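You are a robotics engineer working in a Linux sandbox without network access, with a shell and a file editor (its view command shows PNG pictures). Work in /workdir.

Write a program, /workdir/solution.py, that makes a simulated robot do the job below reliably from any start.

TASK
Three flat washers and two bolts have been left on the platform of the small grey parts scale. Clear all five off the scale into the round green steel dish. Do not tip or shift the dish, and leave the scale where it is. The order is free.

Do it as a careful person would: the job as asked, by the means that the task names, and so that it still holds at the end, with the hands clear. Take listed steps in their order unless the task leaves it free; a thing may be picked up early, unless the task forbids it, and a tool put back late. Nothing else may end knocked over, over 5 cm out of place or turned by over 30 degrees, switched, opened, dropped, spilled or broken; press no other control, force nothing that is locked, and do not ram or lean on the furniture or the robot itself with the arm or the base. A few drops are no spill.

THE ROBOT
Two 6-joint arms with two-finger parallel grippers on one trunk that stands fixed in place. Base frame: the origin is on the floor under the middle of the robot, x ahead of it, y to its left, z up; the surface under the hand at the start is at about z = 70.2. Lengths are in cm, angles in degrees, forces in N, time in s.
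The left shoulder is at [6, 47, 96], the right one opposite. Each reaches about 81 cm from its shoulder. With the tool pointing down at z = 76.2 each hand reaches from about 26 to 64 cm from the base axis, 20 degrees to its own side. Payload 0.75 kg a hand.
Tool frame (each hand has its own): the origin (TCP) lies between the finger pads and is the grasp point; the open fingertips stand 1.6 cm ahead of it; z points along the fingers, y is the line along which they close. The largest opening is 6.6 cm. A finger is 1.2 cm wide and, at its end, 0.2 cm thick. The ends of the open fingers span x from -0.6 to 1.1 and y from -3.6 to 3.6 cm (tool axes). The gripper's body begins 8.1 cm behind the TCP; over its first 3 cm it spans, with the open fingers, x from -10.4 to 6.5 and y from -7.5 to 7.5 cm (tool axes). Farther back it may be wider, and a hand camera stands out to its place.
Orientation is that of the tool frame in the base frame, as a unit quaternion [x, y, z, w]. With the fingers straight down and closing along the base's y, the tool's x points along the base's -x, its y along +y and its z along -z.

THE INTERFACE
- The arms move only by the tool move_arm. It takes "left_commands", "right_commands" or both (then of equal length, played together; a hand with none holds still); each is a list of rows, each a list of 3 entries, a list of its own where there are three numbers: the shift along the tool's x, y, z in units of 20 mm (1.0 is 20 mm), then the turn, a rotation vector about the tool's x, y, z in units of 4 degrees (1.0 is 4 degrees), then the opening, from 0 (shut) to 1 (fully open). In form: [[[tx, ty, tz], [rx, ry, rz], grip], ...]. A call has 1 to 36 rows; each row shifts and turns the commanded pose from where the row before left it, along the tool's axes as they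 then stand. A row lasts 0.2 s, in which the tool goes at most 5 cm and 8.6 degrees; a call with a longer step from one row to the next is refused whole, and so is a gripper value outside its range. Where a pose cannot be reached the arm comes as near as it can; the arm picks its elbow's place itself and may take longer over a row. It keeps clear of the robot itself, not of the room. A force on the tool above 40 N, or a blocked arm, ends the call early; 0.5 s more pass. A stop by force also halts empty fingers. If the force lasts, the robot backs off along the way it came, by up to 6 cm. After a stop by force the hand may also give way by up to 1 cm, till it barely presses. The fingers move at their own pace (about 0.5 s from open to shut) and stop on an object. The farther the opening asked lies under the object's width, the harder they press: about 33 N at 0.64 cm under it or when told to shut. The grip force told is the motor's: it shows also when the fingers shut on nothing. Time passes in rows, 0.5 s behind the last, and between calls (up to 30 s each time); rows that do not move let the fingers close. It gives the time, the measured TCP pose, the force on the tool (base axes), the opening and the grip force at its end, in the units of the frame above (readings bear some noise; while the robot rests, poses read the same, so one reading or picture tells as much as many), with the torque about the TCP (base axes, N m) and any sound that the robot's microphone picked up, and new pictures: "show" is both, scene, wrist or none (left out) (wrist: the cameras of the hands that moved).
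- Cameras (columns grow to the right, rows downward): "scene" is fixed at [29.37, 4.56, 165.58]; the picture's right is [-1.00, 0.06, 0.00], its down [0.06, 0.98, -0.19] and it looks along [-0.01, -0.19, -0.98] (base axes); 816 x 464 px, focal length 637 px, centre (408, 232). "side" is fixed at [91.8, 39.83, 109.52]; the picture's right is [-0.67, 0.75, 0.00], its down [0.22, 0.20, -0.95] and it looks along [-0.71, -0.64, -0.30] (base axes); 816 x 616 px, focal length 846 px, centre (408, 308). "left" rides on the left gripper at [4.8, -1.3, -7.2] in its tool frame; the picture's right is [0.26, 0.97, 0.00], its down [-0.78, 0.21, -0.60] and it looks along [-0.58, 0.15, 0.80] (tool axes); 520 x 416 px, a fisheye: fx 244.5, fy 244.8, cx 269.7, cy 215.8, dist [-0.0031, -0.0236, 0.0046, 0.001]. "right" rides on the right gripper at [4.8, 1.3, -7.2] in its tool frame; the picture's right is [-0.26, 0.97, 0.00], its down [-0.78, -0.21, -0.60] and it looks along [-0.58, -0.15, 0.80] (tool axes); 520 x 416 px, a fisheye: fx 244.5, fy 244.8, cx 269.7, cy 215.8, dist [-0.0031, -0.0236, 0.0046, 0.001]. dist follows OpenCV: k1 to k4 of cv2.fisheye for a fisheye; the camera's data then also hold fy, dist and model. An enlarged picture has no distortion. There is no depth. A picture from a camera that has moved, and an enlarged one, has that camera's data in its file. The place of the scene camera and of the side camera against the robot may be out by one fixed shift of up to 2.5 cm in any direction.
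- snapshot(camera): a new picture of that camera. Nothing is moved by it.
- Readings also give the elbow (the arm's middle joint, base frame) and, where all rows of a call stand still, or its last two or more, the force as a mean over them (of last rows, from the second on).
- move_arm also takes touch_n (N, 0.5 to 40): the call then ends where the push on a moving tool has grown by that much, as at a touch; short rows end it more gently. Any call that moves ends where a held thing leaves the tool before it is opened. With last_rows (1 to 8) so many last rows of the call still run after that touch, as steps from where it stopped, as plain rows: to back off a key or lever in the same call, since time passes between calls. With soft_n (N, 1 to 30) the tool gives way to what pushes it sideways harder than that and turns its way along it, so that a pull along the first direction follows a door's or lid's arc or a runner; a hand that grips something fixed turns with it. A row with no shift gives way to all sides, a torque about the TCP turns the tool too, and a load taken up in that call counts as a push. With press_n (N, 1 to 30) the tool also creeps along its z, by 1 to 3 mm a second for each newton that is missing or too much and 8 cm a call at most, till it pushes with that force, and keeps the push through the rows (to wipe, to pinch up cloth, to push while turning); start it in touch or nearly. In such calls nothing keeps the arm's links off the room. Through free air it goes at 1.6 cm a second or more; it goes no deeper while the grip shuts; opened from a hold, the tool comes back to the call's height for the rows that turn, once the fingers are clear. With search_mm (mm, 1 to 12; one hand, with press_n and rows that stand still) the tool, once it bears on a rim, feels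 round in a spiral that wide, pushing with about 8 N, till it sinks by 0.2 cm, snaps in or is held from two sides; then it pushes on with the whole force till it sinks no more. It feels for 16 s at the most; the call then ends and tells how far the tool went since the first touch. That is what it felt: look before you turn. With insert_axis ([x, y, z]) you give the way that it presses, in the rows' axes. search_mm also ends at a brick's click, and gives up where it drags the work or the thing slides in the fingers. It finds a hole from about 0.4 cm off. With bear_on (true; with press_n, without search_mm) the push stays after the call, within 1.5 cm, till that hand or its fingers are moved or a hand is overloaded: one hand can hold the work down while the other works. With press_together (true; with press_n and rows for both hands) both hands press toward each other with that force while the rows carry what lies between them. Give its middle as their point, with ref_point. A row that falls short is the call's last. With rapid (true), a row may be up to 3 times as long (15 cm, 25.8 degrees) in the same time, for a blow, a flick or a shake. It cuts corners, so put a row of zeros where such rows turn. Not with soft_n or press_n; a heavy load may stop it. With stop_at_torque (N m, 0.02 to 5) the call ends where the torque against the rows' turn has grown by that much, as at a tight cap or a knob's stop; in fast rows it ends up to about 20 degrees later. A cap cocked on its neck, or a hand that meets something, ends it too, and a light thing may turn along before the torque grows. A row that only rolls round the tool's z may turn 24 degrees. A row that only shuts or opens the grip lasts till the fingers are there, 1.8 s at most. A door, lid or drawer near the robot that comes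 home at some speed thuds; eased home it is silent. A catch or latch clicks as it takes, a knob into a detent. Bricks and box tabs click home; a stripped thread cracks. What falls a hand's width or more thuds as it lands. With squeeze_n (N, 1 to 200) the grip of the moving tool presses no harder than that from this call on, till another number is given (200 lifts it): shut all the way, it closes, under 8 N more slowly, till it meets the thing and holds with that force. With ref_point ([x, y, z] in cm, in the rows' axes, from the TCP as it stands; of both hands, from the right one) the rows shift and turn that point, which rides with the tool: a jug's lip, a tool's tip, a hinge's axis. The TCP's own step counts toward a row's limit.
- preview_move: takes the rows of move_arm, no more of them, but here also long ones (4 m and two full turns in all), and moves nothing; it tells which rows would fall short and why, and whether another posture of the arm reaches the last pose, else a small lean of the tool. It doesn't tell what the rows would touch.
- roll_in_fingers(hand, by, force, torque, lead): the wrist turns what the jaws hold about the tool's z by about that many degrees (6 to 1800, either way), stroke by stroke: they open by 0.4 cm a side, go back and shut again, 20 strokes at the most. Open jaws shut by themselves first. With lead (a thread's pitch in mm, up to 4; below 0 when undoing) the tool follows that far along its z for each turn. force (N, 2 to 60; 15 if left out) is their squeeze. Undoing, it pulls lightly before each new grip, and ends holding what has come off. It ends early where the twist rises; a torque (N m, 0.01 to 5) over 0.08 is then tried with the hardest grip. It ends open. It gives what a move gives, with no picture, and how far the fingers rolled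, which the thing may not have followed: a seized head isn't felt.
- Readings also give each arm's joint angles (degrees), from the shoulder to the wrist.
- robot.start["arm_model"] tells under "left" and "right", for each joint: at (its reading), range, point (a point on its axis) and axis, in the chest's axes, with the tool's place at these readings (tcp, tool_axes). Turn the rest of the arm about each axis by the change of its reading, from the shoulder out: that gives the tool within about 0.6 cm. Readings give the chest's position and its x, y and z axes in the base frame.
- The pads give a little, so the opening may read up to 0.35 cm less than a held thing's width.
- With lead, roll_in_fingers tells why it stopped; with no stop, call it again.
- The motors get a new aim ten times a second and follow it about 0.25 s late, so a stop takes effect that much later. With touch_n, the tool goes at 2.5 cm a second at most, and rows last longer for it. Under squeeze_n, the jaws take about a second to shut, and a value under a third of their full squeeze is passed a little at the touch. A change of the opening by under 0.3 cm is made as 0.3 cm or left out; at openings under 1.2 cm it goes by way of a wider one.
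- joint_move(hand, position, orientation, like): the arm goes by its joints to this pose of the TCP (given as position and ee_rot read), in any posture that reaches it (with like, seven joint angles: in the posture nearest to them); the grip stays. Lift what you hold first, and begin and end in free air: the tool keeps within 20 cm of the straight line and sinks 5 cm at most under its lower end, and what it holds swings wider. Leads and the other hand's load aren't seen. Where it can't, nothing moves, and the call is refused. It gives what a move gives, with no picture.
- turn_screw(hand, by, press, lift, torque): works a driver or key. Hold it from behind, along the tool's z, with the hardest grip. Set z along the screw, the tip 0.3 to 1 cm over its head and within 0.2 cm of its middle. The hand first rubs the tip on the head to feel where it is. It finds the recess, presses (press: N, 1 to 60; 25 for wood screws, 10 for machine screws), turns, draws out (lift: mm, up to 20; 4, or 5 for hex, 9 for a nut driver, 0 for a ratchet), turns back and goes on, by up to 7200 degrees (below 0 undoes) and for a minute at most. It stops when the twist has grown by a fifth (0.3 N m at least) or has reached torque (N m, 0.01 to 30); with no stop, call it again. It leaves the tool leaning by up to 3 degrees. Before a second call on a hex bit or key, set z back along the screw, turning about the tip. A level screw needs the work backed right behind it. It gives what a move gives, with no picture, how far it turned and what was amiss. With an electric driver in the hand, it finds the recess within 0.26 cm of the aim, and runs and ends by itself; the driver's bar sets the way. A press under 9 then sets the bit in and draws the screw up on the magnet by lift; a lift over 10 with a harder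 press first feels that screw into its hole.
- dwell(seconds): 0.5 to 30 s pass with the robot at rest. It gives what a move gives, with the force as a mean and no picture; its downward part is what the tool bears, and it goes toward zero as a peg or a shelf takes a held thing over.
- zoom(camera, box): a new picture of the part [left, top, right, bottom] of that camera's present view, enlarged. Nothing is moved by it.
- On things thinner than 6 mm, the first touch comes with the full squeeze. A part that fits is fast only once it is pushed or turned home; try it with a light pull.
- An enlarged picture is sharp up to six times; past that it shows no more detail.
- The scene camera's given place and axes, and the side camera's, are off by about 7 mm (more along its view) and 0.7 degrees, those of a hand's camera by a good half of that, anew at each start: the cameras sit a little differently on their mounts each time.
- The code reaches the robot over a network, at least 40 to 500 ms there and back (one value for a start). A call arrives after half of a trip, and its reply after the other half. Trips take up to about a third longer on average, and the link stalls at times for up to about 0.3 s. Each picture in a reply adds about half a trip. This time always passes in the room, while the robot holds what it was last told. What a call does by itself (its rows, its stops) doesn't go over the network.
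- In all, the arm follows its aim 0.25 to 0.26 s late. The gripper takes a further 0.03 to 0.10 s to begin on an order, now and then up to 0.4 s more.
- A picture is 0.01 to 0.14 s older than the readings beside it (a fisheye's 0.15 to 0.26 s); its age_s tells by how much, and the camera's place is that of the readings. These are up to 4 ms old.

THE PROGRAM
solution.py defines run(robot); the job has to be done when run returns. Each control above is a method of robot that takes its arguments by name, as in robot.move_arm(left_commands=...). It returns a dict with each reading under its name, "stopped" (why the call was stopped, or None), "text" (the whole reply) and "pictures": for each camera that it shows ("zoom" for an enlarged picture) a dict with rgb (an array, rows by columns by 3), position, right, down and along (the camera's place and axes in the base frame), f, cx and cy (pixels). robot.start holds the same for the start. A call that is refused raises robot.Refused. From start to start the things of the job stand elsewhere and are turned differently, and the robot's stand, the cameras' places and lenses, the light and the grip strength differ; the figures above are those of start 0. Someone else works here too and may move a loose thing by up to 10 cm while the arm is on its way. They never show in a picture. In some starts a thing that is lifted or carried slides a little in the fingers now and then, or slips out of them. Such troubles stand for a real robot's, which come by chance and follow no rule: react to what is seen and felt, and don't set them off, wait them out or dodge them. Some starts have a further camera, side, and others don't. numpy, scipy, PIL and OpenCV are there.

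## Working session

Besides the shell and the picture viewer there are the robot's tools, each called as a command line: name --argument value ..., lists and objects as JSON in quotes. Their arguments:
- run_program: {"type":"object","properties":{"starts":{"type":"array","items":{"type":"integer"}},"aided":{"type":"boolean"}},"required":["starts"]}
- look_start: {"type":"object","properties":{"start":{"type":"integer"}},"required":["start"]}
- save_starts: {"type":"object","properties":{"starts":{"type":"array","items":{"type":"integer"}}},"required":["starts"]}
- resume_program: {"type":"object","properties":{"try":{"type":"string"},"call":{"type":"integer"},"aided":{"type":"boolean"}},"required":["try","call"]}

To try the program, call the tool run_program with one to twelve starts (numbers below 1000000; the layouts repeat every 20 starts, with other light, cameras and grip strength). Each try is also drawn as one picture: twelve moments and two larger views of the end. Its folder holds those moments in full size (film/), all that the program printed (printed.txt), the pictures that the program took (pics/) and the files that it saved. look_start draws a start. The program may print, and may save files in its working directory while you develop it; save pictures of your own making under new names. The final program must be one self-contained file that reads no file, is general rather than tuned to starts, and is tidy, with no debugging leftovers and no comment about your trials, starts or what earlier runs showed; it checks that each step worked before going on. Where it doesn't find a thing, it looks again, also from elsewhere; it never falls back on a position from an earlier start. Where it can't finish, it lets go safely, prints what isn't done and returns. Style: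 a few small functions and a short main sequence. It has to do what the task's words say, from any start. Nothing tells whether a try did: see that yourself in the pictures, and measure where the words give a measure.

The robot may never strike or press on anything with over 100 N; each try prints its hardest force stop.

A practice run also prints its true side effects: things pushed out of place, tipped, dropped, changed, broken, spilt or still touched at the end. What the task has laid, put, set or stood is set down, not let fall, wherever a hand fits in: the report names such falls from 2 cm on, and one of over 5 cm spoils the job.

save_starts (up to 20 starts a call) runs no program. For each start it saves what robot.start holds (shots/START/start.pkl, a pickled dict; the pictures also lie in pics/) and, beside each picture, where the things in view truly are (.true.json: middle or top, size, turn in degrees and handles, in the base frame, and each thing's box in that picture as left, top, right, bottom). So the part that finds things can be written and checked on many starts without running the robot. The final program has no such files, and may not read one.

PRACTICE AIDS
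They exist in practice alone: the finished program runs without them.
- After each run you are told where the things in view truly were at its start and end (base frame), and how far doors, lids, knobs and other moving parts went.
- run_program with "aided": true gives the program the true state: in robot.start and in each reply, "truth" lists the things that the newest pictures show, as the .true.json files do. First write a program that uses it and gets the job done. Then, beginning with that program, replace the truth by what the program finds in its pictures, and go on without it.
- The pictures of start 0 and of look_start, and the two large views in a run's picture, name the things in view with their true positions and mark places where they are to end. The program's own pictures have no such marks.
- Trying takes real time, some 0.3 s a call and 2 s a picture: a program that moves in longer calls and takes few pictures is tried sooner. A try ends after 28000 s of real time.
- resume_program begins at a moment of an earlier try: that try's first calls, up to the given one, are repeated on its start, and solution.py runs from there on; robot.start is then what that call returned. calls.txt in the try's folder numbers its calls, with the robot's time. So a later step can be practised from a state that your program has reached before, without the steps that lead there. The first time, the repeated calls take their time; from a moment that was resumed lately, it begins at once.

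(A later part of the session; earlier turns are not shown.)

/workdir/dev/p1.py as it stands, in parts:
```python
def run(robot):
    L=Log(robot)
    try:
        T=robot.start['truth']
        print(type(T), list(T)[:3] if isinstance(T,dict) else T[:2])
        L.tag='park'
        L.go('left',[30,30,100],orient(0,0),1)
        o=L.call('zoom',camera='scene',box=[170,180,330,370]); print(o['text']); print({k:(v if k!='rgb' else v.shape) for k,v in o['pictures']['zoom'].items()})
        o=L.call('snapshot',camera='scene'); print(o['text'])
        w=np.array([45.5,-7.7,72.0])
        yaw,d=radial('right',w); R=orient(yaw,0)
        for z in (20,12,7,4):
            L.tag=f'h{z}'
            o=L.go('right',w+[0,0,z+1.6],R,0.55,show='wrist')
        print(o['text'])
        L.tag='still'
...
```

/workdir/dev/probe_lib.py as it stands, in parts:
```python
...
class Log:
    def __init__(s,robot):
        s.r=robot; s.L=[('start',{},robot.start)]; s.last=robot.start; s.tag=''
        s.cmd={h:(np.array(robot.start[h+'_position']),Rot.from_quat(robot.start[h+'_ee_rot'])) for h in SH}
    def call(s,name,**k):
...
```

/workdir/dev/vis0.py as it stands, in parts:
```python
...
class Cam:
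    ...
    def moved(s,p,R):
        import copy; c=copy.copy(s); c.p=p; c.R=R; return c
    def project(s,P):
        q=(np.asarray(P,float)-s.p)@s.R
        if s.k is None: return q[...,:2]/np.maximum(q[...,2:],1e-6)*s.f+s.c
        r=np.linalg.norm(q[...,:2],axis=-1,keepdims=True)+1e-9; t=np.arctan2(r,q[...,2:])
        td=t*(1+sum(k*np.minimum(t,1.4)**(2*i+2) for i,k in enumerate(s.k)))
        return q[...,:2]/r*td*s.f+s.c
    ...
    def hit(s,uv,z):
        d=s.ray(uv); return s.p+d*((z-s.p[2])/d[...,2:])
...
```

run_program --starts '[9,14,19,5]' --aided true

```text
start 9: the program ran to its end; ended at 84 s after 37 calls; force stops 0; side effects: none; picture: runs/003_start9/film.png
truly, at the start (base frame, cm): bolt middle [55.8, -0.7, 72.9], turned 16.0 degrees; washer dish middle [29.6, -14.0, 72.0], turned -127.0 degrees; bolt middle [58.0, -8.4, 72.9], turned 16.0 degrees; washer middle [48.8, -1.7, 72.1], turned -74.0 degrees; washer middle [50.1, -6.5, 72.1], turned -74.0 degrees; washer middle [51.5, -11.3, 72.1], turned -74.0 degrees; parts scale middle [55.5, -7.0, 71.1], turned 16.0 degrees; spark plugs carton middle [56.5, 22.5, 72.9], turned -99.0 degrees; fuel bottle cap middle [60.0, -35.0, 88.6], turned -90.0 degrees; fuel bottle middle [60.0, -35.0, 79.7], turned -90.0 degrees; right tool box latch middle [56.8, 38.8, 76.4], turned to 0.0 degrees (shut 0.0, open 60.0); parts scale tare button middle [63.2, -13.8, 72.1], slid to -0.0 (shut 0.0, open 0.2)
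truly, at the end (base frame, cm): bolt middle [55.8, -0.7, 72.9], turned 16.0 degrees; washer dish middle [29.6, -14.0, 72.0], turned -127.0 degrees; bolt middle [58.0, -8.4, 72.9], turned 16.0 degrees; washer middle [48.8, -1.7, 72.1], turned -74.0 degrees; washer middle [50.1, -6.5, 72.1], turned -74.0 degrees; washer middle [51.5, -11.3, 72.1], turned -74.0 degrees; parts scale middle [55.5, -7.0, 71.1], turned 16.0 degrees; fuel bottle cap middle [60.0, -35.0, 88.6], turned -90.0 degrees; fuel bottle middle [60.0, -35.0, 79.7], turned -90.0 degrees; spark plugs carton middle [56.5, 22.5, 72.9], turned -99.0 degrees; crimper anvil middle [51.9, 64.4, 81.9], slid to -0.0 (shut 0.0, open 1.1)
truly, parts that move: right tool box latch turns from 0 (shut) to 60 (open) degrees: 0 at the start, 0 to 0 on the way, 0 at the end; parts scale tare button slides from 0 (shut) to 2 (open) mm: -0 at the start, -0 to -0 on the way, -0 at the end; crimper anvil slides from 0 (shut) to 11 (open) mm: -0 at the start, -0 to -0 on the way, -0 at the end
3, 0.0, 47.0, 0.1, 55.3, 0.1] stop None
lh5        t=53.6 left cmd [48.8 -1.7 78.6] err [ 0.2  -0.09  0.74] rot [-0.5 -0.3  0.4] F [3.1, -3.7, 5.0] w 3.61 gf 0.2 J [48.6, 58.6, 0.0, 48.3, 0.1, 50.6, 0.2] stop None
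lh2.5      t=55.0 left cmd [48.8 -1.7 76.1] err [ 0.13 -0.03  0.84] rot [-0.4 -0.2  0.4] F [-0.5, 0.5, 4.7] w 3.61 gf 0.1 J [48.6, 60.7, 0.0, 48.9, 0.1, 48.0, 0.2] stop None
lh1.2      t=56.4 left cmd [48.8 -1.7 74.8] err [-0.03  0.16  0.49] rot [0.2 0.3 0.3] F [-15.8, 18.3, 5.7] w 3.61 gf 0.1 J [48.6, 62.3, 0.0, 48.9, 0.0, 47.1, 0.2] stop None
lu5        t=57.9 left cmd [48.8 -1.7 78.6] err [-0.52  0.65 -2.62] rot [1.8 1.7 0.3] F [-0.1, 0.8, -8.5] w 3.61 gf 0.1 J [48.7, 61.4, 0.0, 48.8, 0.1, 50.4, 0.2] stop None
lu9        t=59.5 left cmd [48.8 -1.7 82.6] err [-0.44  0.47 -2.65] rot [1.8 1.7 0.3] F [0.3, -0.3, -8.3] w 3.61 gf 0.0 J [48.7, 58.1, 0.0, 47.4, 0.1, 55.1, 0.1] stop None
lr-40      t=62.1 left cmd [48.8 -1.7 82.6] err [-0.36  0.36 -2.07] rot [ 1.6  1.5 -0.4] F [-0.8, 1.4, -6.2] w 3.61 gf 0.1 J [48.7, 57.7, 0.0, 47.1, 0.2, 55.4, 39.5] stop None
lr40       t=66.1 left cmd [48.8 -1.7 82.6] err [-0.32  0.32 -2.1 ] rot [1.2 1.4 0.3] F [14.8, -17.5, -5.2] w 3.61 gf 0.0 J [48.7, 57.6, 0.0, 47.5, 0.2, 54.8, -39.8] stop None
lx-8       t=68.6 left cmd [48.8 -1.7 82.6] err [-0.1   0.33 -1.16] rot [ 0.9  0.8 -0.3] F [-8.0, 11.3, -3.4] w 3.61 gf 0.2 J [51.3, 57.4, 0.0, 46.6, -10.7, 56.2, 8.3] stop None
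lx8        t=70.4 left cmd [48.8 -1.7 82.6] err [-0.33  0.01 -0.97] rot [0.7 0.7 0.1] F [-7.8, 7.1, -2.5] w 3.61 gf 0.0 J [46.2, 57.2, 0.0, 46.6, 10.8, 56.0, -8.3] stop None
lx0        t=72.0 left cmd [48.8 -1.7 82.6] err [-0.16  0.31 -1.44] rot [ 1.1  1.1 -0.2] F [9.4, -9.5, -3.3] w 3.61 gf 0.0 J [48.6, 57.2, 0.0, 46.9, 0.2, 55.5, -0.4] stop None
ldish12    t=75.1 left cmd [ 29.6 -14.   85.6] err [ 0.09  0.42 -0.63] rot [1.1 0.  0.1] F [-6.0, 18.3, -3.3] w 1.99 gf 0.1 J [68.7, 53.9, 0.0, 46.6, -0.4, 56.5, 0.0] stop None
ldish6     t=76.9 left cmd [ 29.6 -14.   79.6] err [ 0.29 -0.09  0.65] rot [-0.1 -0.5 -0.1] F [1.2, -4.4, 4.9] w 1.99 gf 0.2 J [68.7, 57.9, 0.0, 48.4, -0.4, 49.4, -0.1] stop None
up         t=79.3 left cmd [ 31.6 -14.   94. ] err [-0.09  0.    0.35] rot [ 0.2 -0.5 -0.1] F [-11.2, 25.3, -3.4] w 1.99 gf 0.0 J [67.2, 57.4, 0.0, 22.2, 0.3, 76.5, -2.0] stop None
up         t=84.4 left cmd [ 30.  33. 102.] err [ 0.3  -0.25 -0.12] rot [-0.5  0.2 -0.1] F [11.3, -6.0, 1.3] w 6.61 gf 0.1 J [30.1, -14.0, 0.0, 113.0, 0.5, 81.0, 29.8] stop None

start 14: the program ran to its end; ended at 79 s after 37 calls; force stops 0; side effects: none; picture: runs/003_start14/film.png
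truly, at the start (base frame, cm): bolt middle [61.6, 5.6, 72.9], turned -37.0 degrees; washer dish middle [25.2, 14.4, 72.0], turned 139.0 degrees; bolt middle [56.8, -0.8, 72.9], turned -37.0 degrees; washer middle [56.6, 10.6, 72.1], turned -127.0 degrees; washer middle [53.6, 6.6, 72.1], turned -127.0 degrees; washer middle [50.6, 2.6, 72.1], turned -127.0 degrees; parts scale middle [56.4, 2.0, 71.1], turned -37.0 degrees; fuel bottle cap middle [60.0, -30.0, 88.6], turned -90.0 degrees; spark plugs carton middle [56.5, 27.5, 72.9], turned -99.0 degrees; parts scale tare button middle [55.7, -8.2, 72.1], slid to -0.0 (shut 0.0, open 0.2); right tool box latch middle [56.8, 43.8, 76.4], turned to 0.0 degrees (shut 0.0, open 60.0); fuel bottle middle [60.0, -30.0, 79.7], turned -90.0 degrees
truly, at the end (base frame, cm): bolt middle [61.6, 5.6, 72.9], turned -37.0 degrees; washer dish middle [25.2, 14.4, 72.0], turned 139.0 degrees; bolt middle [56.8, -0.8, 72.9], turned -37.0 degrees; washer middle [56.6, 10.6, 72.1], turned -127.0 degrees; washer middle [53.6, 6.6, 72.1], turned -127.0 degrees; washer middle [50.6, 2.6, 72.1], turned -127.0 degrees; parts scale middle [56.4, 2.0, 71.1], turned -37.0 degrees; fuel bottle cap middle [60.0, -30.0, 88.6], turned -90.0 degrees; right tool box latch middle [56.8, 43.8, 76.4], turned to 0.0 degrees (shut 0.0, open 60.0); fuel bottle middle [60.0, -30.0, 79.7], turned -90.0 degrees; spark plugs carton middle [56.5, 27.5, 72.9], turned -99.0 degrees; funnel middle [62.0, -44.0, 75.2], turned -90.0 degrees
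truly, parts that move: parts scale tare button slides from 0 (shut) to 2 (open) mm: -0 at the start, -0 to -0 on the way, -0 at the end; right tool box latch turns from 0 (shut) to 60 (open) degrees: 0 at the start, 0 to 0 on the way, 0 at the end
 0.0, 47.2, 0.1, 63.2, -0.2] stop None
lh5        t=52.1 left cmd [56.6 10.6 78.6] err [ 0.13 -0.03  0.57] rot [-0.2 -0.2 -0.1] F [4.9, -2.6, 5.0] w 3.59 gf 0.0 J [35.7, 57.5, 0.0, 49.2, 0.1, 58.1, -0.1] stop None
lh2.5      t=53.2 left cmd [56.6 10.6 76.1] err [-0.07  0.08  0.02] rot [ 0.5  0.6 -0.1] F [-20.8, 15.0, 4.9] w 3.59 gf 0.0 J [35.7, 60.5, 0.0, 49.1, 0.1, 56.1, -0.2] stop None
lh1.2      t=54.5 left cmd [56.6 10.6 74.8] err [ 0.02 -0.02  0.35] rot [ 0.2  0.2 -0.1] F [-8.6, 7.5, 5.9] w 3.59 gf 0.2 J [35.7, 61.6, 0.0, 49.1, 0.1, 54.7, -0.1] stop None
lu5        t=55.9 left cmd [56.6 10.6 78.6] err [-0.56  0.43 -2.42] rot [ 1.5  2.1 -0. ] F [6.5, -4.1, -8.7] w 3.59 gf 0.1 J [35.7, 60.4, 0.0, 49.1, 0.1, 58.1, -0.2] stop None
lu9        t=57.2 left cmd [56.6 10.6 82.6] err [-0.4   0.31 -2.5 ] rot [ 1.6  2.2 -0. ] F [6.3, -4.7, -7.4] w 3.59 gf 0.1 J [35.7, 57.6, 0.0, 46.8, 0.1, 63.4, -0.2] stop None
lr-40      t=59.6 left cmd [56.6 10.6 82.6] err [-0.41  0.25 -2.21] rot [ 1.1  1.9 -0.4] F [25.4, -18.1, -4.9] w 3.59 gf 0.1 J [35.7, 56.9, 0.0, 47.7, 0.2, 62.7, 39.5] stop None
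lr40       t=63.4 left cmd [56.6 10.6 82.6] err [-0.27  0.25 -1.66] rot [1.1 1.5 0.4] F [8.0, -4.9, -2.1] w 3.59 gf 0.0 J [35.7, 56.6, 0.0, 47.3, -0.1, 63.1, -39.7] stop None
lx-8       t=65.8 left cmd [56.6 10.6 82.6] err [-0.25  0.23 -1.31] rot [ 0.9  1.2 -0.1] F [3.4, -1.4, -2.4] w 3.59 gf 0.0 J [38.5, 56.4, 0.0, 47.3, -9.6, 63.5, 6.9] stop None
lx8        t=67.4 left cmd [56.6 10.6 82.6] err [-0.33  0.05 -1.39] rot [ 0.8  1.  -0. ] F [3.4, -3.5, -4.5] w 3.59 gf 0.1 J [33.1, 56.4, 0.0, 47.5, 9.5, 63.1, -7.0] stop None
lx0        t=68.8 left cmd [56.6 10.6 82.6] err [-0.27  0.22 -1.59] rot [ 0.9  1.4 -0.2] F [12.6, -7.9, -3.7] w 3.59 gf 0.1 J [35.6, 56.4, 0.0, 47.5, 0.3, 62.9, -0.5] stop None
ldish12    t=72.4 left cmd [25.2 14.4 85.6] err [ 0.26  0.08 -0.68] rot [1.  0.1 0.2] F [7.9, -12.3, -5.5] w 2.0 gf 0.0 J [59.3, 16.7, 0.0, 110.5, -0.5, 53.7, 0.2] stop None
ldish6     t=74.0 left cmd [25.2 14.4 79.6] err [ 0.38 -0.14  0.66] rot [-0.4 -0.7  0.2] F [2.0, -2.1, 6.3] w 2.0 gf 0.0 J [59.3, 22.1, 0.0, 113.1, -0.5, 44.1, 0.2] stop None
up         t=76.2 left cmd [27.2 14.4 94. ] err [-0.05  0.35 -1.13] rot [1.5 0.5 0. ] F [-0.4, 0.0, -9.7] w 2.0 gf 0.1 J [57.0, 10.7, 0.0, 101.9, -0.4, 68.9, -2.4] stop None
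up         t=79.2 left cmd [ 30.  33. 102.] err [ 0.11 -0.23 -0.18] rot [-0.1 -0.1 -0.3] F [11.1, -8.2, 2.8] w 6.6 gf 0.0 J [30.6, -14.4, 0.0, 113.5, 0.0, 80.8, 30.2] stop None

start 19: the program ran to its end; ended at 91 s after 37 calls; force stops 0; side effects: none; picture: runs/003_start19/film.png
truly, at the start (base frame, cm): bolt middle [50.5, -3.3, 72.9], turned -72.0 degrees; washer dish middle [22.6, -0.7, 72.0], turned 178.0 degrees; bolt middle [42.9, -5.7, 72.9], turned -72.0 degrees; washer middle [49.4, 3.7, 72.1], turned -162.0 degrees; washer middle [44.6, 2.2, 72.1], turned -162.0 degrees; washer middle [39.8, 0.7, 72.1], turned -162.0 degrees; parts scale middle [44.2, -3.2, 71.1], turned -72.0 degrees; fuel bottle cap middle [55.0, -30.0, 88.6], turned -90.0 degrees; parts scale tare button middle [37.7, -11.0, 72.1], slid to -0.0 (shut 0.0, open 0.2); fuel bottle middle [55.0, -30.0, 79.7], turned -90.0 degrees; spark plugs carton middle [51.5, 27.5, 72.9], turned -99.0 degrees; right tool box latch middle [51.8, 43.8, 76.4], turned to 0.0 degrees (shut 0.0, open 60.0); funnel middle [57.0, -44.0, 75.2], turned -90.0 degrees
truly, at the end (base frame, cm): bolt middle [50.5, -3.3, 72.9], turned -72.0 degrees; washer dish middle [22.6, -0.7, 72.0], turned 178.0 degrees; bolt middle [42.9, -5.7, 72.9], turned -72.0 degrees; washer middle [49.4, 3.7, 72.1], turned -162.0 degrees; washer middle [44.6, 2.2, 72.1], turned -162.0 degrees; washer middle [37.9, -4.3, 72.1], turned -158.0 degrees; parts scale middle [44.2, -3.2, 71.1], turned -72.0 degrees; fuel bottle cap middle [55.0, -30.0, 88.6], turned -90.0 degrees; fuel bottle middle [55.0, -30.0, 79.7], turned -90.0 degrees; right tool box latch middle [51.8, 43.8, 76.4], turned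 to 0.0 degrees (shut 0.0, open 60.0); spark plugs carton middle [51.5, 27.5, 72.9], turned -99.0 degrees; parts scale tare button middle [37.7, -11.0, 72.1], slid to -0.0 (shut 0.0, open 0.2); funnel middle [57.0, -44.0, 75.2], turned -90.0 degrees
truly, parts that move: parts scale tare button slides from 0 (shut) to 2 (open) mm: -0 at the start, -0 to -0 on the way, -0 at the end; right tool box latch turns from 0 (shut) to 60 (open) degrees: 0 at the start, 0 to 0 on the way, 0 at the end
3.7, 54.5, 0.0, 45.5, 0.0, 79.5, -0.3] stop None
lh5        t=58.9 left cmd [39.8  0.7 78.6] err [0.15 0.02 0.87] rot [-0.5 -0.4 -0.1] F [2.3, -3.0, 4.5] w 3.6 gf 0.1 J [53.7, 56.6, 0.0, 49.1, 0.0, 73.8, -0.3] stop None
lh2.5      t=60.5 left cmd [39.8  0.7 76.1] err [0.09 0.07 0.59] rot [-0.1 -0.1 -0.1] F [-7.8, 10.3, 5.6] w 3.6 gf 0.1 J [53.7, 59.4, 0.0, 49.1, 0.0, 71.5, -0.3] stop None
lh1.2      t=62.1 left cmd [39.8  0.7 74.8] err [0.08 0.05 0.53] rot [ 0.1  0.1 -0.1] F [-13.4, 19.1, 5.4] w 3.6 gf 0.0 J [53.8, 60.9, 0.0, 48.7, 0.0, 70.6, -0.3] stop None
lu5        t=63.8 left cmd [39.8  0.7 78.6] err [-0.39  0.49 -1.91] rot [ 1.5  1.2 -0.1] F [9.5, -12.5, -7.5] w 3.6 gf 0.1 J [53.9, 59.6, 0.0, 48.7, 0.0, 73.7, -0.1] stop None
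lu9        t=65.7 left cmd [39.8  0.7 82.6] err [-0.48  0.57 -2.09] rot [ 1.9  1.4 -0.1] F [1.6, -1.5, -8.1] w 3.6 gf 0.1 J [53.9, 56.3, 0.0, 47.7, 0.0, 78.4, -0.1] stop None
lr-40      t=68.5 left cmd [39.8  0.7 82.6] err [-0.17  0.2  -1.31] rot [ 1.2  0.8 -0.2] F [-1.3, 2.2, -4.9] w 3.6 gf 0.1 J [53.9, 56.3, 0.0, 46.2, -0.1, 79.0, 39.9] stop None
lr40       t=72.7 left cmd [39.8  0.7 82.6] err [-0.18  0.23 -1.14] rot [ 1.2  0.8 -0. ] F [14.6, -20.4, -1.6] w 3.6 gf 0.0 J [53.9, 56.2, 0.0, 46.0, -0.1, 79.3, -40.0] stop None
lx-8       t=75.4 left cmd [39.8  0.7 82.6] err [ 0.01  0.34 -1.02] rot [ 0.8  0.6 -0.1] F [-6.4, 10.9, -3.9] w 3.6 gf 0.1 J [56.4, 56.0, 0.0, 46.5, -8.1, 79.1, 4.1] stop None
lx8        t=77.4 left cmd [39.8  0.7 82.6] err [-0.19  0.06 -0.85] rot [0.9 0.2 0.1] F [-7.0, 8.5, -2.3] w 3.6 gf 0.1 J [51.3, 56.0, 0.0, 46.1, 7.8, 79.3, -4.0] stop None
lx0        t=79.1 left cmd [39.8  0.7 82.6] err [-0.04  0.26 -1.08] rot [ 0.7  0.9 -0.2] F [12.7, -16.8, -1.9] w 3.6 gf 0.1 J [53.6, 55.9, 0.0, 46.3, 0.3, 78.9, -0.6] stop None
ldish12    t=82.1 left cmd [22.6 -0.7 85.6] err [ 0.19  0.11 -1.3 ] rot [1.6 0.3 0. ] F [6.0, -17.9, -4.8] w 2.01 gf 0.1 J [70.7, 38.5, 0.0, 74.0, -0.4, 69.1, 0.1] stop None
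ldish6     t=84.1 left cmd [22.6 -0.7 79.6] err [ 0.32 -0.33  0.68] rot [-0.5 -0.5  0. ] F [0.6, -3.5, 5.1] w 2.01 gf 0.0 J [70.7, 41.5, 0.0, 77.0, -0.4, 61.0, 0.1] stop None
up         t=86.7 left cmd [24.6 -0.7 94. ] err [-0.01  0.11 -1.56] rot [ 2.1  0.4 -0.1] F [-0.8, -0.9, -8.1] w 2.01 gf 0.0 J [68.8, 35.3, 0.0, 63.6, -0.4, 83.2, -2.1] stop None
up         t=90.9 left cmd [ 30.  33. 102.] err [ 0.13 -0.2  -0.11] rot [-0.2  0.5 -0.5] F [10.8, -8.1, 2.2] w 6.6 gf 0.0 J [30.2, -14.1, 0.0, 113.1, 0.4, 81.3, 29.7] stop None

start 5: the program ran to its end; ended at 87 s after 37 calls; force stops 0; side effects: none; picture: runs/003_start5/film.png
truly, at the start (base frame, cm): bolt middle [48.4, 5.2, 72.9], turned 30.0 degrees; washer dish middle [25.2, 3.1, 72.0], turned 158.0 degrees; bolt middle [52.3, -1.8, 72.9], turned 30.0 degrees; washer middle [41.8, 2.6, 72.1], turned -60.0 degrees; washer middle [44.3, -1.8, 72.1], turned -60.0 degrees; washer middle [46.8, -6.1, 72.1], turned -60.0 degrees; parts scale middle [49.6, -1.0, 71.1], turned 30.0 degrees; spark plugs carton middle [56.5, 22.5, 72.9], turned -99.0 degrees; parts scale tare button middle [58.6, -5.7, 72.1], slid to -0.0 (shut 0.0, open 0.2); fuel bottle cap middle [60.0, -35.0, 88.6], turned -90.0 degrees; fuel bottle middle [60.0, -35.0, 79.7], turned -90.0 degrees
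truly, at the end (base frame, cm): bolt middle [48.4, 5.2, 72.9], turned 30.0 degrees; washer dish middle [25.2, 3.1, 72.0], turned 158.0 degrees; bolt middle [52.3, -1.8, 72.9], turned 30.0 degrees; washer middle [41.8, 2.6, 72.1], turned -60.0 degrees; washer middle [44.3, -1.8, 72.1], turned -60.0 degrees; washer middle [46.8, -6.1, 72.1], turned -60.0 degrees; parts scale middle [49.6, -1.0, 71.1], turned 30.0 degrees; fuel bottle cap middle [60.0, -35.0, 88.6], turned -90.0 degrees; right tool box latch middle [56.8, 38.8, 76.4], turned to 0.0 degrees (shut 0.0, open 60.0); fuel bottle middle [60.0, -35.0, 79.7], turned -90.0 degrees; spark plugs carton middle [56.5, 22.5, 72.9], turned -99.0 degrees
truly, parts that move: parts scale tare button slides from 0 (shut) to 2 (open) mm: -0 at the start, -0 to -0 on the way, -0 at the end; crimper anvil slides from 0 (shut) to 11 (open) mm: -0 at the start, -0 to -0 on the way, -0 at the end; right tool box latch turns from 0 (shut) to 60 (open) degrees: 0 at the start, 0 to 0 on the way, 0 at the end
 gf 0.0 J [51.0, 53.7, 0.0, 46.8, -0.2, 78.9, 0.0] stop None
lh5        t=56.8 left cmd [41.8  2.6 78.6] err [ 0.42 -0.28  0.88] rot [-0.4 -0.6  0. ] F [3.8, -4.0, 4.8] w 3.6 gf 0.2 J [51.0, 56.8, 0.0, 48.6, -0.2, 73.9, 0.0] stop None
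lh2.5      t=58.2 left cmd [41.8  2.6 76.1] err [ 0.41 -0.25  0.83] rot [-0.2 -0.5  0. ] F [1.7, -1.5, 4.7] w 3.6 gf 0.0 J [51.0, 59.2, 0.0, 49.0, -0.2, 71.3, 0.0] stop None
lh1.2      t=59.7 left cmd [41.8  2.6 74.8] err [ 0.37 -0.25  0.77] rot [-0.2 -0.5  0. ] F [0.9, -0.2, 4.7] w 3.6 gf 0.1 J [51.0, 60.5, 0.0, 49.0, -0.2, 70.0, 0.0] stop None
lu5        t=61.4 left cmd [41.8  2.6 78.6] err [-0.23  0.44 -2.15] rot [1.9 1.3 0. ] F [9.3, -10.5, -8.7] w 3.6 gf 0.1 J [51.1, 59.6, 0.0, 49.1, -0.2, 73.5, 0.0] stop None
lu9        t=63.1 left cmd [41.8  2.6 82.6] err [-0.28  0.43 -2.15] rot [2.  1.3 0. ] F [-2.3, 3.1, -9.0] w 3.6 gf 0.1 J [51.1, 56.3, 0.0, 47.8, -0.2, 78.3, 0.0] stop None
lr-40      t=65.8 left cmd [41.8  2.6 82.6] err [-0.19  0.32 -1.87] rot [ 1.5  1.1 -0.4] F [16.0, -18.9, -5.7] w 3.6 gf 0.0 J [51.1, 56.0, 0.0, 47.8, -0.1, 78.1, 39.6] stop None
lr40       t=69.9 left cmd [41.8  2.6 82.6] err [-0.2   0.36 -1.63] rot [1.6 1.1 0.3] F [-2.1, 1.3, -6.8] w 3.6 gf 0.2 J [51.1, 55.8, 0.0, 47.7, -0.1, 78.5, -39.7] stop None
lx-8       t=72.6 left cmd [41.8  2.6 82.6] err [-0.09  0.34 -1.23] rot [1.1 0.7 0. ] F [2.4, -3.6, -3.7] w 3.6 gf 0.1 J [53.8, 55.3, 0.0, 48.3, -8.2, 78.2, 4.4] stop None
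lx8        t=74.7 left cmd [41.8  2.6 82.6] err [-0.17  0.13 -0.9 ] rot [ 0.9  0.6 -0.1] F [-5.8, 5.1, -4.1] w 3.6 gf 0.0 J [48.4, 55.1, 0.0, 48.0, 8.0, 78.4, -4.4] stop None
lx0        t=76.3 left cmd [41.8  2.6 82.6] err [-0.05  0.34 -1.06] rot [1.1 1.1 0.3] F [2.9, -2.4, -2.6] w 3.6 gf 0.0 J [50.9, 55.1, 0.0, 47.8, 0.2, 78.5, -0.1] stop None
ldish12    t=79.0 left cmd [25.2  3.1 85.6] err [ 0.15  0.18 -1.13] rot [1.6 0.1 0.3] F [10.0, -20.1, -3.7] w 1.99 gf 0.0 J [66.4, 33.4, 0.0, 83.0, -0.6, 65.1, 0.4] stop None
ldish6     t=80.9 left cmd [25.2  3.1 79.6] err [ 0.36 -0.3   0.84] rot [-0.7 -0.8  0.3] F [1.8, -4.1, 5.6] w 1.99 gf 0.1 J [66.4, 36.7, 0.0, 85.8, -0.6, 56.7, 0.6] stop None
up         t=83.4 left cmd [27.2  3.1 94. ] err [-0.09  0.22 -1.51] rot [2.  0.3 0.2] F [-0.5, 1.5, -9.2] w 1.99 gf 0.1 J [64.4, 29.6, 0.0, 73.3, -0.6, 79.2, -1.7] stop None
up         t=87.2 left cmd [ 30.  33. 102.] err [ 0.11 -0.13 -0.04] rot [-0.1  0.5 -0.1] F [13.0, -6.7, 2.9] w 6.6 gf 0.1 J [30.2, -14.2, 0.0, 113.0, 0.3, 81.5, 30.0] stop None
```

```bash
cd /workdir; cat >> dev/vis0.py <<'E'
from scipy import ndimage as ndi
def grid_xy(px,c,half,res):
    n=int(2*half*res); px=np.asarray(px,float)
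    return np.stack([c[0]+(px[...,0]-(n-1)/2)/res,c[1]-(px[...,1]-(n-1)/2)/res],-1)
def texture(top,res):
    g=cv2.cvtColor(top,cv2.COLOR_RGB2GRAY).astype(np.float32)
    l=np.log(g+8)
    return cv2.GaussianBlur(l,(0,0),0.15*res)-cv2.GaussianBlur(l,(0,0),0.8*res), g
def refit(cam,cam0,resid,w=(2.0,6.0),fs=1.0):
    def mk(x): return cam.moved(cam0.p+x[:3],Rot.from_rotvec(np.radians(x[3:])).as_matrix()@cam0.R)
    x0=np.r_[cam.p-cam0.p,np.degrees(Rot.from_matrix(cam.R@cam0.R.T).as_rotvec())]
    r=least_squares(lambda x:np.r_[resid(mk(x)),x[:3]/w[0],x[3:]/w[1]],x0,loss='cauchy',f_scale=fs)
    return mk(r.x),r
def register(cam,ref,c,half=32,res=6,Z=70.2,excl=None,dbg=None):
    rt,rg=ref; cam0=cam
    for rad,tol in ((4.,.5),(1.2,.2),(.6,.1)):
        top=cam.top(c,Z,half,res); t,g=texture(top,res)
        n=len(t); XY=grid_xy(np.stack(np.meshgrid(np.arange(n),np.arange(n)),-1),c,half,res)
        dist=np.linalg.norm(XY-cam.p[:2],axis=-1)
        ok=(g>70)&(dist<2.2*(cam.p[2]-Z))&(rg>60)
        if excl is not None: ok&=~excl(XY)
        h=int(2*res); r=int(rad*res)
        ok=ndi.minimum_filter(ok,2*h+5)
        A=[];B=[]
        for v in range(h+r,n-h-r,h):
            for u in range(h+r,n-h-r,h):
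                if not ok[v,u]: continue
                m=cv2.matchTemplate(rt[v-h-r:v+h+r+1,u-h-r:u+h+r+1],t[v-h:v+h+1,u-h:u+h+1],cv2.TM_CCOEFF_NORMED)
                _,s,_,(x,y)=cv2.minMaxLoc(m)
                if s<0.5 or not(0<x<2*r and 0<y<2*r): continue
                dx=(m[y,x+1]-m[y,x-1])/(2*(2*m[y,x]-m[y,x+1]-m[y,x-1])); dy=(m[y+1,x]-m[y-1,x])/(2*(2*m[y,x]-m[y+1,x]-m[y-1,x]))
                A.append((u,v));B.append((u+x+dx-r,v+y+dy-r))
        if len(A)<6: return None,(len(A),0,0)
        a=grid_xy(A,c,half,res); b=grid_xy(B,c,half,res)
        uv=cam.project(np.c_[a,np.full(len(a),Z)])
        if rad>3:
            d=b-a; sc=(np.linalg.norm(d[:,None]-d[None],axis=-1)<.8).sum(1); cam=cam.moved(cam.p+np.r_[d[sc.argmax()],0],cam.R)
        cam,rr=refit(cam,cam0,lambda k:(k.hit(uv,Z)[:,:2]-b).ravel()/tol)
        e=np.linalg.norm(cam.hit(uv,Z)[:,:2]-b,axis=1)
    sd=np.sqrt(np.diag(np.linalg.inv(rr.jac.T@rr.jac)))
    return cam,(len(A),int((e<.2).sum()),np.round(np.median(e),2),np.round(sd[3:5].max(),2))
def outline(step=.5,W=8.5,H=11.,r=2.):
    P=[];N=[]
    for s in(1,-1):
        for y in np.arange(-H+r,H-r+.01,step): P.append((s*W,y));N.append((s,0))
        for x in np.arange(-W+r,W-r+.01,step): P.append((x,s*H));N.append((0,s))
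    for a in np.radians([b+q for q in(0,90,180,270) for b in(15,30,45,60,75)]):
        n=np.array([np.cos(a),np.sin(a)]); P.append(np.sign(n)*[W-r,H-r]+r*n); N.append(n)
    return np.array(P),np.array(N)
def fit_outline(cam,c,yaw,cam0=None,Z=71.9):
    P,N=outline(); R=Rot.from_euler('z',yaw,degrees=True).as_matrix()[:2,:2]; P=P@R.T+c[:2]; N=N@R.T; cam0=cam0 or cam
    img=cv2.GaussianBlur(cam.rgb.astype(np.float32),(0,0),.7); L=np.log(img+8)
    for rad,tol in((1.2,.3),(.6,.1),(.3,.04),(.3,.04)):
        s=np.arange(-rad-.3,rad+.31,.03); Q=P[:,None]+N[:,None]*s[None,:,None]
        uv=cam.project(np.concatenate([Q,np.full(Q.shape[:2]+(1,),Z)],-1)).astype(np.float32)
        pr=cv2.remap(img,uv[...,0],uv[...,1],cv2.INTER_LINEAR); 
        ok=pr.mean(-1).min(1)>55
        g=np.linalg.norm(ndi.gaussian_filter1d(pr,2,axis=1,order=1),axis=-1)[:,10:-10]
        k=g.argmax(1)+10; e=uv[np.arange(len(P)),k][ok]
        cam,rr=refit(cam,cam0,lambda m:((m.hit(e,Z)[:,:2]-P[ok])*N[ok]).sum(1)/tol)
    sd=np.sqrt(np.diag(np.linalg.inv(rr.jac.T@rr.jac)))
    return cam,(int(ok.sum()),np.round(np.median(np.abs(rr.fun[:-6]))*tol,3),np.round(sd[3:5].max(),2))
E
cat > dev/an1.py <<'E'
import sys; sys.path.insert(0,'dev')
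from vis0 import *
np.set_printoptions(precision=1,suppress=True,sign=' ',floatmode='fixed')
L=pickle.load(open(sys.argv[1]+'/log.pkl','rb'))
T={t['name']:t for t in L[0][2]['truth']}; S=T['parts scale']; c=np.array([42,-2.])
def excl(XY):
    q=(XY-S['centre'][:2])@Rot.from_euler('z',S['yaw'],degrees=True).as_matrix()[:2,:2]
    return ((abs(q[...,0])<10)&(abs(q[...,1])<12.5))|(np.linalg.norm(XY-T['washer dish']['centre'][:2],axis=-1)<8)
for n,k,o in L:
    if n=='snapshot:park': ref=texture(Cam(o['pictures']['scene']).top(c,70.2,40,6),6)
    for h in('left','right'):
        if n.startswith('move') and h in o.get('pictures',{}):
            cam=Cam(o['pictures'][h]); Rt=Rot.from_quat(o[h+'_ee_rot']); tip=np.array(o[h+'_position'])+Rt.apply([0,0,1.6])
            def rep(k):
                if k is None: return '-'
                D=k.R@cam.R.T
                return f"{Rt.inv().apply(np.degrees(Rot.from_matrix(D).as_rotvec()))} {k.p+D@(tip-cam.p)-tip}"
            a,ia=register(cam,ref,c,half=40,excl=excl)
            s=''
            if 'dish' not in n:
                k0=cam
                if a is not None: D=a.R@cam.R.T; k0=cam.moved(tip+D@(cam.p-tip),a.R)
                b,ib=fit_outline(k0,np.array(S['centre']),S['yaw'],cam); s=rep(b)+' '+' '.join(map(str,ib))
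            print(f'{n[9:]:8s}',rep(a),*ia,'|',s)
E
for s in 9 19; do echo $s; python3 dev/an1.py runs/003_start$s; done
```

```text
9
rshut    [-1.2 -0.4 -0.7] [-0.4  0.0  0.2] 233 233 0.02 0.07 | [-4.1 -0.9 -0.0] [ 0.5 -0.9  0.2] 137 0.034 0.38
rh14     [-1.2 -0.3 -0.5] [-0.4  0.1  0.1] 177 177 0.02 0.07 | [ 1.0 -2.0  0.5] [-0.7  0.8 -0.7] 127 0.063 0.19
rh9      [-1.2 -0.3 -0.3] [-0.4  0.2  0.1] 127 126 0.01 0.08 | [-0.7 -0.7  0.3] [-0.2  0.5 -0.2] 120 0.044 0.16
rh5      [-1.1 -0.4 -0.3] [-0.4  0.2  0.1] 55 54 0.01 0.15 | [-1.1 -0.4 -0.2] [-0.1  0.4 -0.1] 112 0.032 0.13
rh2.5    [-1.1 -0.1 -0.2] [-0.4  0.2 -0.0] 15 15 0.01 0.51 | [-1.2 -0.4 -0.3] [-0.1  0.4 -0.1] 107 0.036 0.15
rh1.2    - 5 0 0 | [-0.8 -0.4 -0.4] [-0.1  0.5 -0.2] 91 0.039 0.15
ru5      [-1.1 -0.1 -0.2] [-0.4  0.2 -0.1] 11 11 0.01 0.58 | [-0.8 -0.3 -0.5] [-0.1  0.4 -0.2] 99 0.034 0.16
ru9      [-1.2 -0.3 -0.3] [-0.4  0.2 -0.0] 68 67 0.01 0.12 | [-0.8 -0.5  0.0] [-0.2  0.5 -0.2] 110 0.046 0.15
rr-40    [-0.6 -0.9 -0.4] [-0.5  0.2 -0.1] 27 27 0.01 0.55 | [-3.4 -5.7  0.1] [ 0.4 -1.6  0.5] 103 0.038 0.2
rr40     [-1.3  0.8 -0.4] [-0.3  0.2  0.0] 64 64 0.02 0.24 | [-1.5  0.5 -0.1] [-0.1  0.3 -0.2] 103 0.032 0.21
rx-8     [-1.1 -0.4 -0.4] [-0.4  0.2  0.1] 93 93 0.01 0.11 | [-1.1 -0.9  0.1] [-0.2  0.4 -0.1] 114 0.053 0.15
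rx8      [-1.3 -0.2 -0.3] [-0.4  0.1 -0.0] 69 69 0.02 0.12 | [-0.8 -0.1  0.3] [-0.1  0.5 -0.3] 113 0.045 0.14
rx0      [-1.2 -0.3 -0.3] [-0.4  0.2  0.0] 86 86 0.01 0.1 | [-1.0 -0.4  0.2] [-0.1  0.5 -0.1] 114 0.037 0.13
rdish12  [-1.1 -0.3 -0.1] [-0.7  0.1  0.1] 127 127 0.01 0.06 | 
rdish6   [-1.0 -0.3 -0.0] [-0.7  0.1  0.0] 77 77 0.01 0.09 | 
lshut    [ 0.8  1.6  0.8] [-0.4  0.7  0.3] 148 147 0.01 0.09 | [ 0.6  2.1  1.0] [-0.1  0.4 -0.1] 139 0.035 0.26
lh14     [ 0.8  1.6  0.6] [-0.4  0.7  0.1] 126 125 0.01 0.08 | [ 0.6  1.7  0.7] [-0.2  0.6 -0.2] 126 0.034 0.16
lh9      [ 0.7  1.5  0.4] [-0.4  0.7  0.0] 63 63 0.01 0.12 | [ 0.7  1.8  0.4] [-0.1  0.6 -0.1] 114 0.036 0.16
lh5      [ 0.6  1.5  0.4] [-0.4  0.7 -0.0] 25 25 0.01 0.41 | [ 1.7  1.5  0.5] [ 0.4  0.8 -0.3] 97 0.048 0.23
lh2.5    [ 0.4  1.5  0.4] [-0.4  0.7  0.0] 14 14 0.01 0.84 | [ 1.1  1.1  1.1] [ 0.3  0.8 -0.5] 86 0.042 0.15
lh1.2    [ 0.4  1.3  0.2] [-0.5  0.6 -0.1] 8 8 0.0 1.45 | [ 4.9  2.6  0.4] [ 0.5  1.0  0.4] 79 0.047 0.16
lu5      [ 0.5  1.4  0.4] [-0.4  0.7 -0.1] 10 10 0.01 1.42 | [ 5.2  2.4  0.7] [ 0.5  1.1  0.4] 77 0.061 0.17
lu9      [ 0.8  1.5  0.4] [-0.5  0.7 -0.1] 27 27 0.01 0.42 | [ 2.1  1.6  0.7] [ 0.4  0.8 -0.3] 92 0.055 0.26
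lr-40    [-0.3  1.7  0.4] [-0.5  0.4 -0.0] 42 42 0.01 0.15 | [-0.9  1.8 -0.1] [-0.3  0.4 -0.1] 97 0.036 0.18
lr40     [ 2.0  0.3  0.1] [-0.2  0.8 -0.2] 13 13 0.02 0.94 | [ 1.6  0.5  0.6] [ 0.1  0.7 -0.3] 103 0.031 0.2
lx-8     [ 0.5  1.8  0.5] [-0.4  0.7 -0.0] 32 32 0.01 0.37 | [-0.1  1.4  0.6] [-0.2  0.6 -0.4] 100 0.032 0.34
lx8      [ 1.0  1.3  0.4] [-0.4  0.6  0.1] 39 39 0.01 0.22 | [ 1.7  0.9  0.9] [ 0.3  0.7 -0.4] 102 0.058 0.22
lx0      [ 0.7  1.5  0.5] [-0.4  0.7  0.0] 35 35 0.01 0.3 | [ 0.6  1.8  0.7] [-0.1  0.6 -0.2] 99 0.028 0.17
ldish12  [ 0.8  1.4  0.4] [-0.3  0.5 -0.0] 57 56 0.02 0.11 | 
ldish6   [ 0.6  1.3  0.3] [-0.3  0.6 -0.1] 20 20 0.01 0.34 | 
19
rshut    [ 0.7 -3.1 -5.4] [ 0.4  0.7  1.2] 324 315 0.02 0.05 | [-0.3 -3.1 -5.6] [-0.4  0.6  1.2] 82 0.032 0.61
rh14     [ 0.6 -2.9 -5.5] [ 0.5  0.9  1.0] 280 267 0.02 0.03 | [-1.6 -1.2 -5.7] [ 0.3  1.1  0.8] 88 0.04 0.68
rh9      [ 0.5 -2.9 -5.6] [ 0.5  0.9  0.9] 183 169 0.03 0.03 | [-4.2 -6.0 -8.8] [-0.4 -0.4  0.9] 83 0.079 0.65
rh5      [ 0.5 -2.7 -5.7] [ 0.5  1.0  0.8] 28 28 0.03 0.53 | [-4.5  3.0 -4.2] [ 3.2  0.7 -0.9] 69 0.082 1.09
rh2.5    [ 0.4 -2.9 -5.6] [ 0.5  1.0  0.8] 27 27 0.02 0.17 | [  1.3  10.3   2.7] [ 4.1  2.2 -1.6] 54 0.049 0.76
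rh1.2    - 4 0 0 | [ 4.5  5.0  1.3] [ 1.5  1.7 -1.3] 55 0.103 0.39
ru5      [ 0.4 -2.9 -5.7] [ 0.5  1.0  0.8] 21 21 0.02 0.19 | [-0.6  0.6 -4.4] [ 2.1  1.0 -0.6] 62 0.05 0.61
ru9      [ 0.4 -2.2 -5.7] [ 0.6  1.0  0.8] 28 27 0.05 0.71 | [-1.6 13.8  1.3] [ 4.9  2.6 -2.3] 68 0.104 0.63
rr-40    [ 2.2 -1.9 -5.6] [ 0.4  0.9  0.9] 78 78 0.02 0.11 | [ 0.1  1.0  0.8] [ 0.2  0.3 -0.1] 82 0.117 0.32
rr40     [-1.2 -2.6 -5.6] [ 0.6  0.9  0.8] 114 114 0.02 0.04 | [-1.2 -1.7 -5.5] [-0.2  1.1  0.6] 75 0.024 0.47
rx-8     [ 0.9 -2.8 -5.7] [ 0.6  0.8  0.8] 120 119 0.03 0.05 | [-2.1 -1.0 -6.5] [ 0.2  0.9  0.8] 75 0.024 0.65
rx8      [ 0.2 -2.9 -5.5] [ 0.4  1.0  0.8] 109 109 0.02 0.06 | [-1.0  3.3 -4.1] [ 3.1  1.3 -1.7] 80 0.058 0.43
rx0      [ 0.6 -2.7 -5.7] [ 0.5  1.0  0.9] 41 41 0.03 0.41 | [-0.3  1.7 -3.6] [ 2.8  1.0 -1.5] 75 0.054 0.73
rdish12  [ 1.9  0.9 -3.3] [ 1.2  3.0 -1.0] 12 9 0.15 1.08 | 
rdish6   - 3 0 0 | 
lshut    [ 2.5 -1.8 -2.0] [ 1.2 -0.5 -0.2] 265 261 0.03 0.05 | [-0.5  0.1 -4.5] [-0.2 -2.1 -0.8] 110 0.066 0.45
lh14     [ 2.6 -1.7 -2.7] [ 1.3 -0.5 -0.3] 241 237 0.05 0.03 | [ 3.6 -1.3 -2.5] [ 0.7 -0.3 -0.6] 116 0.057 0.31
lh9      [ 2.5 -1.7 -3.1] [ 1.4 -0.6 -0.3] 161 160 0.05 0.03 | [ 2.5 -1.7 -3.4] [ 0.4 -0.5 -0.6] 107 0.059 0.27
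lh5      [ 2.5 -1.6 -3.3] [ 1.4 -0.5 -0.4] 71 70 0.05 0.06 | [ 3.4 -1.0 -3.2] [ 0.6 -0.4 -0.5] 99 0.033 0.19
lh2.5    [ 2.4 -1.6 -3.4] [ 1.3 -0.6 -0.5] 17 17 0.03 0.19 | [ 2.6 -1.3 -3.3] [ 0.4 -0.4 -0.6] 95 0.045 0.18
lh1.2    [ 1.8 -2.7 -3.1] [ 1.5 -0.3 -0.8] 7 7 0.02 4.0 | [ 2.9 -1.1 -3.1] [ 0.5 -0.4 -0.6] 89 0.042 0.16
lu5      [ 2.5 -1.5 -3.4] [ 1.3 -0.6 -0.5] 20 20 0.02 0.14 | [ 2.4 -1.2 -3.9] [ 0.4 -0.6 -0.7] 83 0.034 0.17
lu9      [ 2.6 -1.6 -3.1] [ 1.3 -0.5 -0.5] 96 95 0.05 0.05 | [ 2.4 -1.3 -3.8] [ 0.3 -0.6 -0.7] 97 0.039 0.19
lr-40    [ 2.6  0.3 -3.1] [ 1.3 -0.0 -0.5] 126 125 0.03 0.05 | [ 2.4  1.6 -4.2] [ 0.5  0.1 -0.5] 100 0.033 0.14
lr40     [ 1.1 -3.1 -3.1] [ 0.9 -0.9 -0.4] 91 91 0.02 0.09 | [ 1.6 -4.6 -2.5] [ 0.3 -0.5 -0.8] 99 0.038 0.25
lx-8     [ 2.5 -1.3 -3.0] [ 1.3 -0.4 -0.6] 105 104 0.04 0.06 | [ 3.8 -0.9 -2.4] [ 0.6 -0.1 -0.7] 102 0.039 0.22
lx8      [ 2.5 -1.9 -3.0] [ 1.3 -0.6 -0.3] 108 108 0.05 0.06 | [ 2.5 -1.8 -3.4] [ 0.4 -0.6 -0.6] 102 0.03 0.19
lx0      [ 2.6 -1.7 -3.1] [ 1.3 -0.5 -0.4] 118 118 0.05 0.04 | [ 3.4 -1.1 -3.2] [ 0.6 -0.4 -0.6] 101 0.058 0.35
ldish12  [ 2.3 -1.6 -3.6] [ 0.7 -0.7 -0.5] 108 108 0.02 0.06 | 
ldish6   [ 2.1 -1.5 -4.0] [ 0.8 -0.7 -0.5] 37 37 0.02 0.2 | 
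```

save_starts --starts '[20,21,22,23,24,25,26,27,28,29,30,31,32,33,34,35,36,37,38,39]'

```text
shots/20: start.pkl, pics/000_scene.true.json, pics/000_right.true.json, pics/000_left.true.json, pics/000_side.true.json
shots/21: start.pkl, pics/000_scene.true.json, pics/000_right.true.json, pics/000_left.true.json, pics/000_side.true.json
shots/22: start.pkl, pics/000_scene.true.json, pics/000_right.true.json, pics/000_left.true.json, pics/000_side.true.json
shots/23: start.pkl, pics/000_scene.true.json, pics/000_right.true.json, pics/000_left.true.json, pics/000_side.true.json
shots/24: start.pkl, pics/000_scene.true.json, pics/000_right.true.json, pics/000_left.true.json, pics/000_side.true.json
shots/25: start.pkl, pics/000_scene.true.json, pics/000_right.true.json, pics/000_left.true.json, pics/000_side.true.json
shots/26: start.pkl, pics/000_scene.true.json, pics/000_right.true.json, pics/000_left.true.json, pics/000_side.true.json
shots/27: start.pkl, pics/000_scene.true.json, pics/000_right.true.json, pics/000_left.true.json, pics/000_side.true.json
shots/28: start.pkl, pics/000_scene.true.json, pics/000_right.true.json, pics/000_left.true.json, pics/000_side.true.json
shots/29: start.pkl, pics/000_scene.true.json, pics/000_right.true.json, pics/000_left.true.json, pics/000_side.true.json
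shots/30: start.pkl, pics/000_scene.true.json, pics/000_right.true.json, pics/000_left.true.json, pics/000_side.true.json
shots/31: start.pkl, pics/000_scene.true.json, pics/000_right.true.json, pics/000_left.true.json, pics/000_side.true.json
shots/32: start.pkl, pics/000_scene.true.json, pics/000_right.true.json, pics/000_left.true.json, pics/000_side.true.json
shots/33: start.pkl, pics/000_scene.true.json, pics/000_right.true.json, pics/000_left.true.json, pics/000_side.true.json
shots/34: start.pkl, pics/000_scene.true.json, pics/000_right.true.json, pics/000_left.true.json, pics/000_side.true.json
shots/35: start.pkl, pics/000_scene.true.json, pics/000_right.true.json, pics/000_left.true.json, pics/000_side.true.json
shots/36: start.pkl, pics/000_scene.true.json, pics/000_right.true.json, pics/000_left.true.json, pics/000_side.true.json
shots/37: start.pkl, pics/000_scene.true.json, pics/000_right.true.json, pics/000_left.true.json, pics/000_side.true.json
shots/38: start.pkl, pics/000_scene.true.json, pics/000_right.true.json, pics/000_left.true.json, pics/000_side.true.json
shots/39: start.pkl, pics/000_scene.true.json, pics/000_right.true.json, pics/000_left.true.json, pics/000_side.true.json
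```

save_starts --starts '[40,41,42,43,44,45,46,47,48,49,50,51,52,53,54,55,56,57,58,59]'

```text
shots/40: start.pkl, pics/000_scene.true.json, pics/000_right.true.json, pics/000_left.true.json, pics/000_side.true.json
shots/41: start.pkl, pics/000_scene.true.json, pics/000_right.true.json, pics/000_left.true.json, pics/000_side.true.json
shots/42: start.pkl, pics/000_scene.true.json, pics/000_right.true.json, pics/000_left.true.json, pics/000_side.true.json
shots/43: start.pkl, pics/000_scene.true.json, pics/000_right.true.json, pics/000_left.true.json, pics/000_side.true.json
shots/44: start.pkl, pics/000_scene.true.json, pics/000_right.true.json, pics/000_left.true.json, pics/000_side.true.json
shots/45: start.pkl, pics/000_scene.true.json, pics/000_right.true.json, pics/000_left.true.json, pics/000_side.true.json
shots/46: start.pkl, pics/000_scene.true.json, pics/000_right.true.json, pics/000_left.true.json, pics/000_side.true.json
shots/47: start.pkl, pics/000_scene.true.json, pics/000_right.true.json, pics/000_left.true.json, pics/000_side.true.json
shots/48: start.pkl, pics/000_scene.true.json, pics/000_right.true.json, pics/000_left.true.json, pics/000_side.true.json
shots/49: start.pkl, pics/000_scene.true.json, pics/000_right.true.json, pics/000_left.true.json, pics/000_side.true.json
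shots/50: start.pkl, pics/000_scene.true.json, pics/000_right.true.json, pics/000_left.true.json, pics/000_side.true.json
shots/51: start.pkl, pics/000_scene.true.json, pics/000_right.true.json, pics/000_left.true.json, pics/000_side.true.json
shots/52: start.pkl, pics/000_scene.true.json, pics/000_right.true.json, pics/000_left.true.json, pics/000_side.true.json
shots/53: start.pkl, pics/000_scene.true.json, pics/000_right.true.json, pics/000_left.true.json, pics/000_side.true.json
shots/54: start.pkl, pics/000_scene.true.json, pics/000_right.true.json, pics/000_left.true.json, pics/000_side.true.json
shots/55: start.pkl, pics/000_scene.true.json, pics/000_right.true.json, pics/000_left.true.json, pics/000_side.true.json
shots/56: start.pkl, pics/000_scene.true.json, pics/000_right.true.json, pics/000_left.true.json, pics/000_side.true.json
shots/57: start.pkl, pics/000_scene.true.json, pics/000_right.true.json, pics/000_left.true.json, pics/000_side.true.json
shots/58: start.pkl, pics/000_scene.true.json, pics/000_right.true.json, pics/000_left.true.json, pics/000_side.true.json
shots/59: start.pkl, pics/000_scene.true.json, pics/000_right.true.json, pics/000_left.true.json, pics/000_side.true.json
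```

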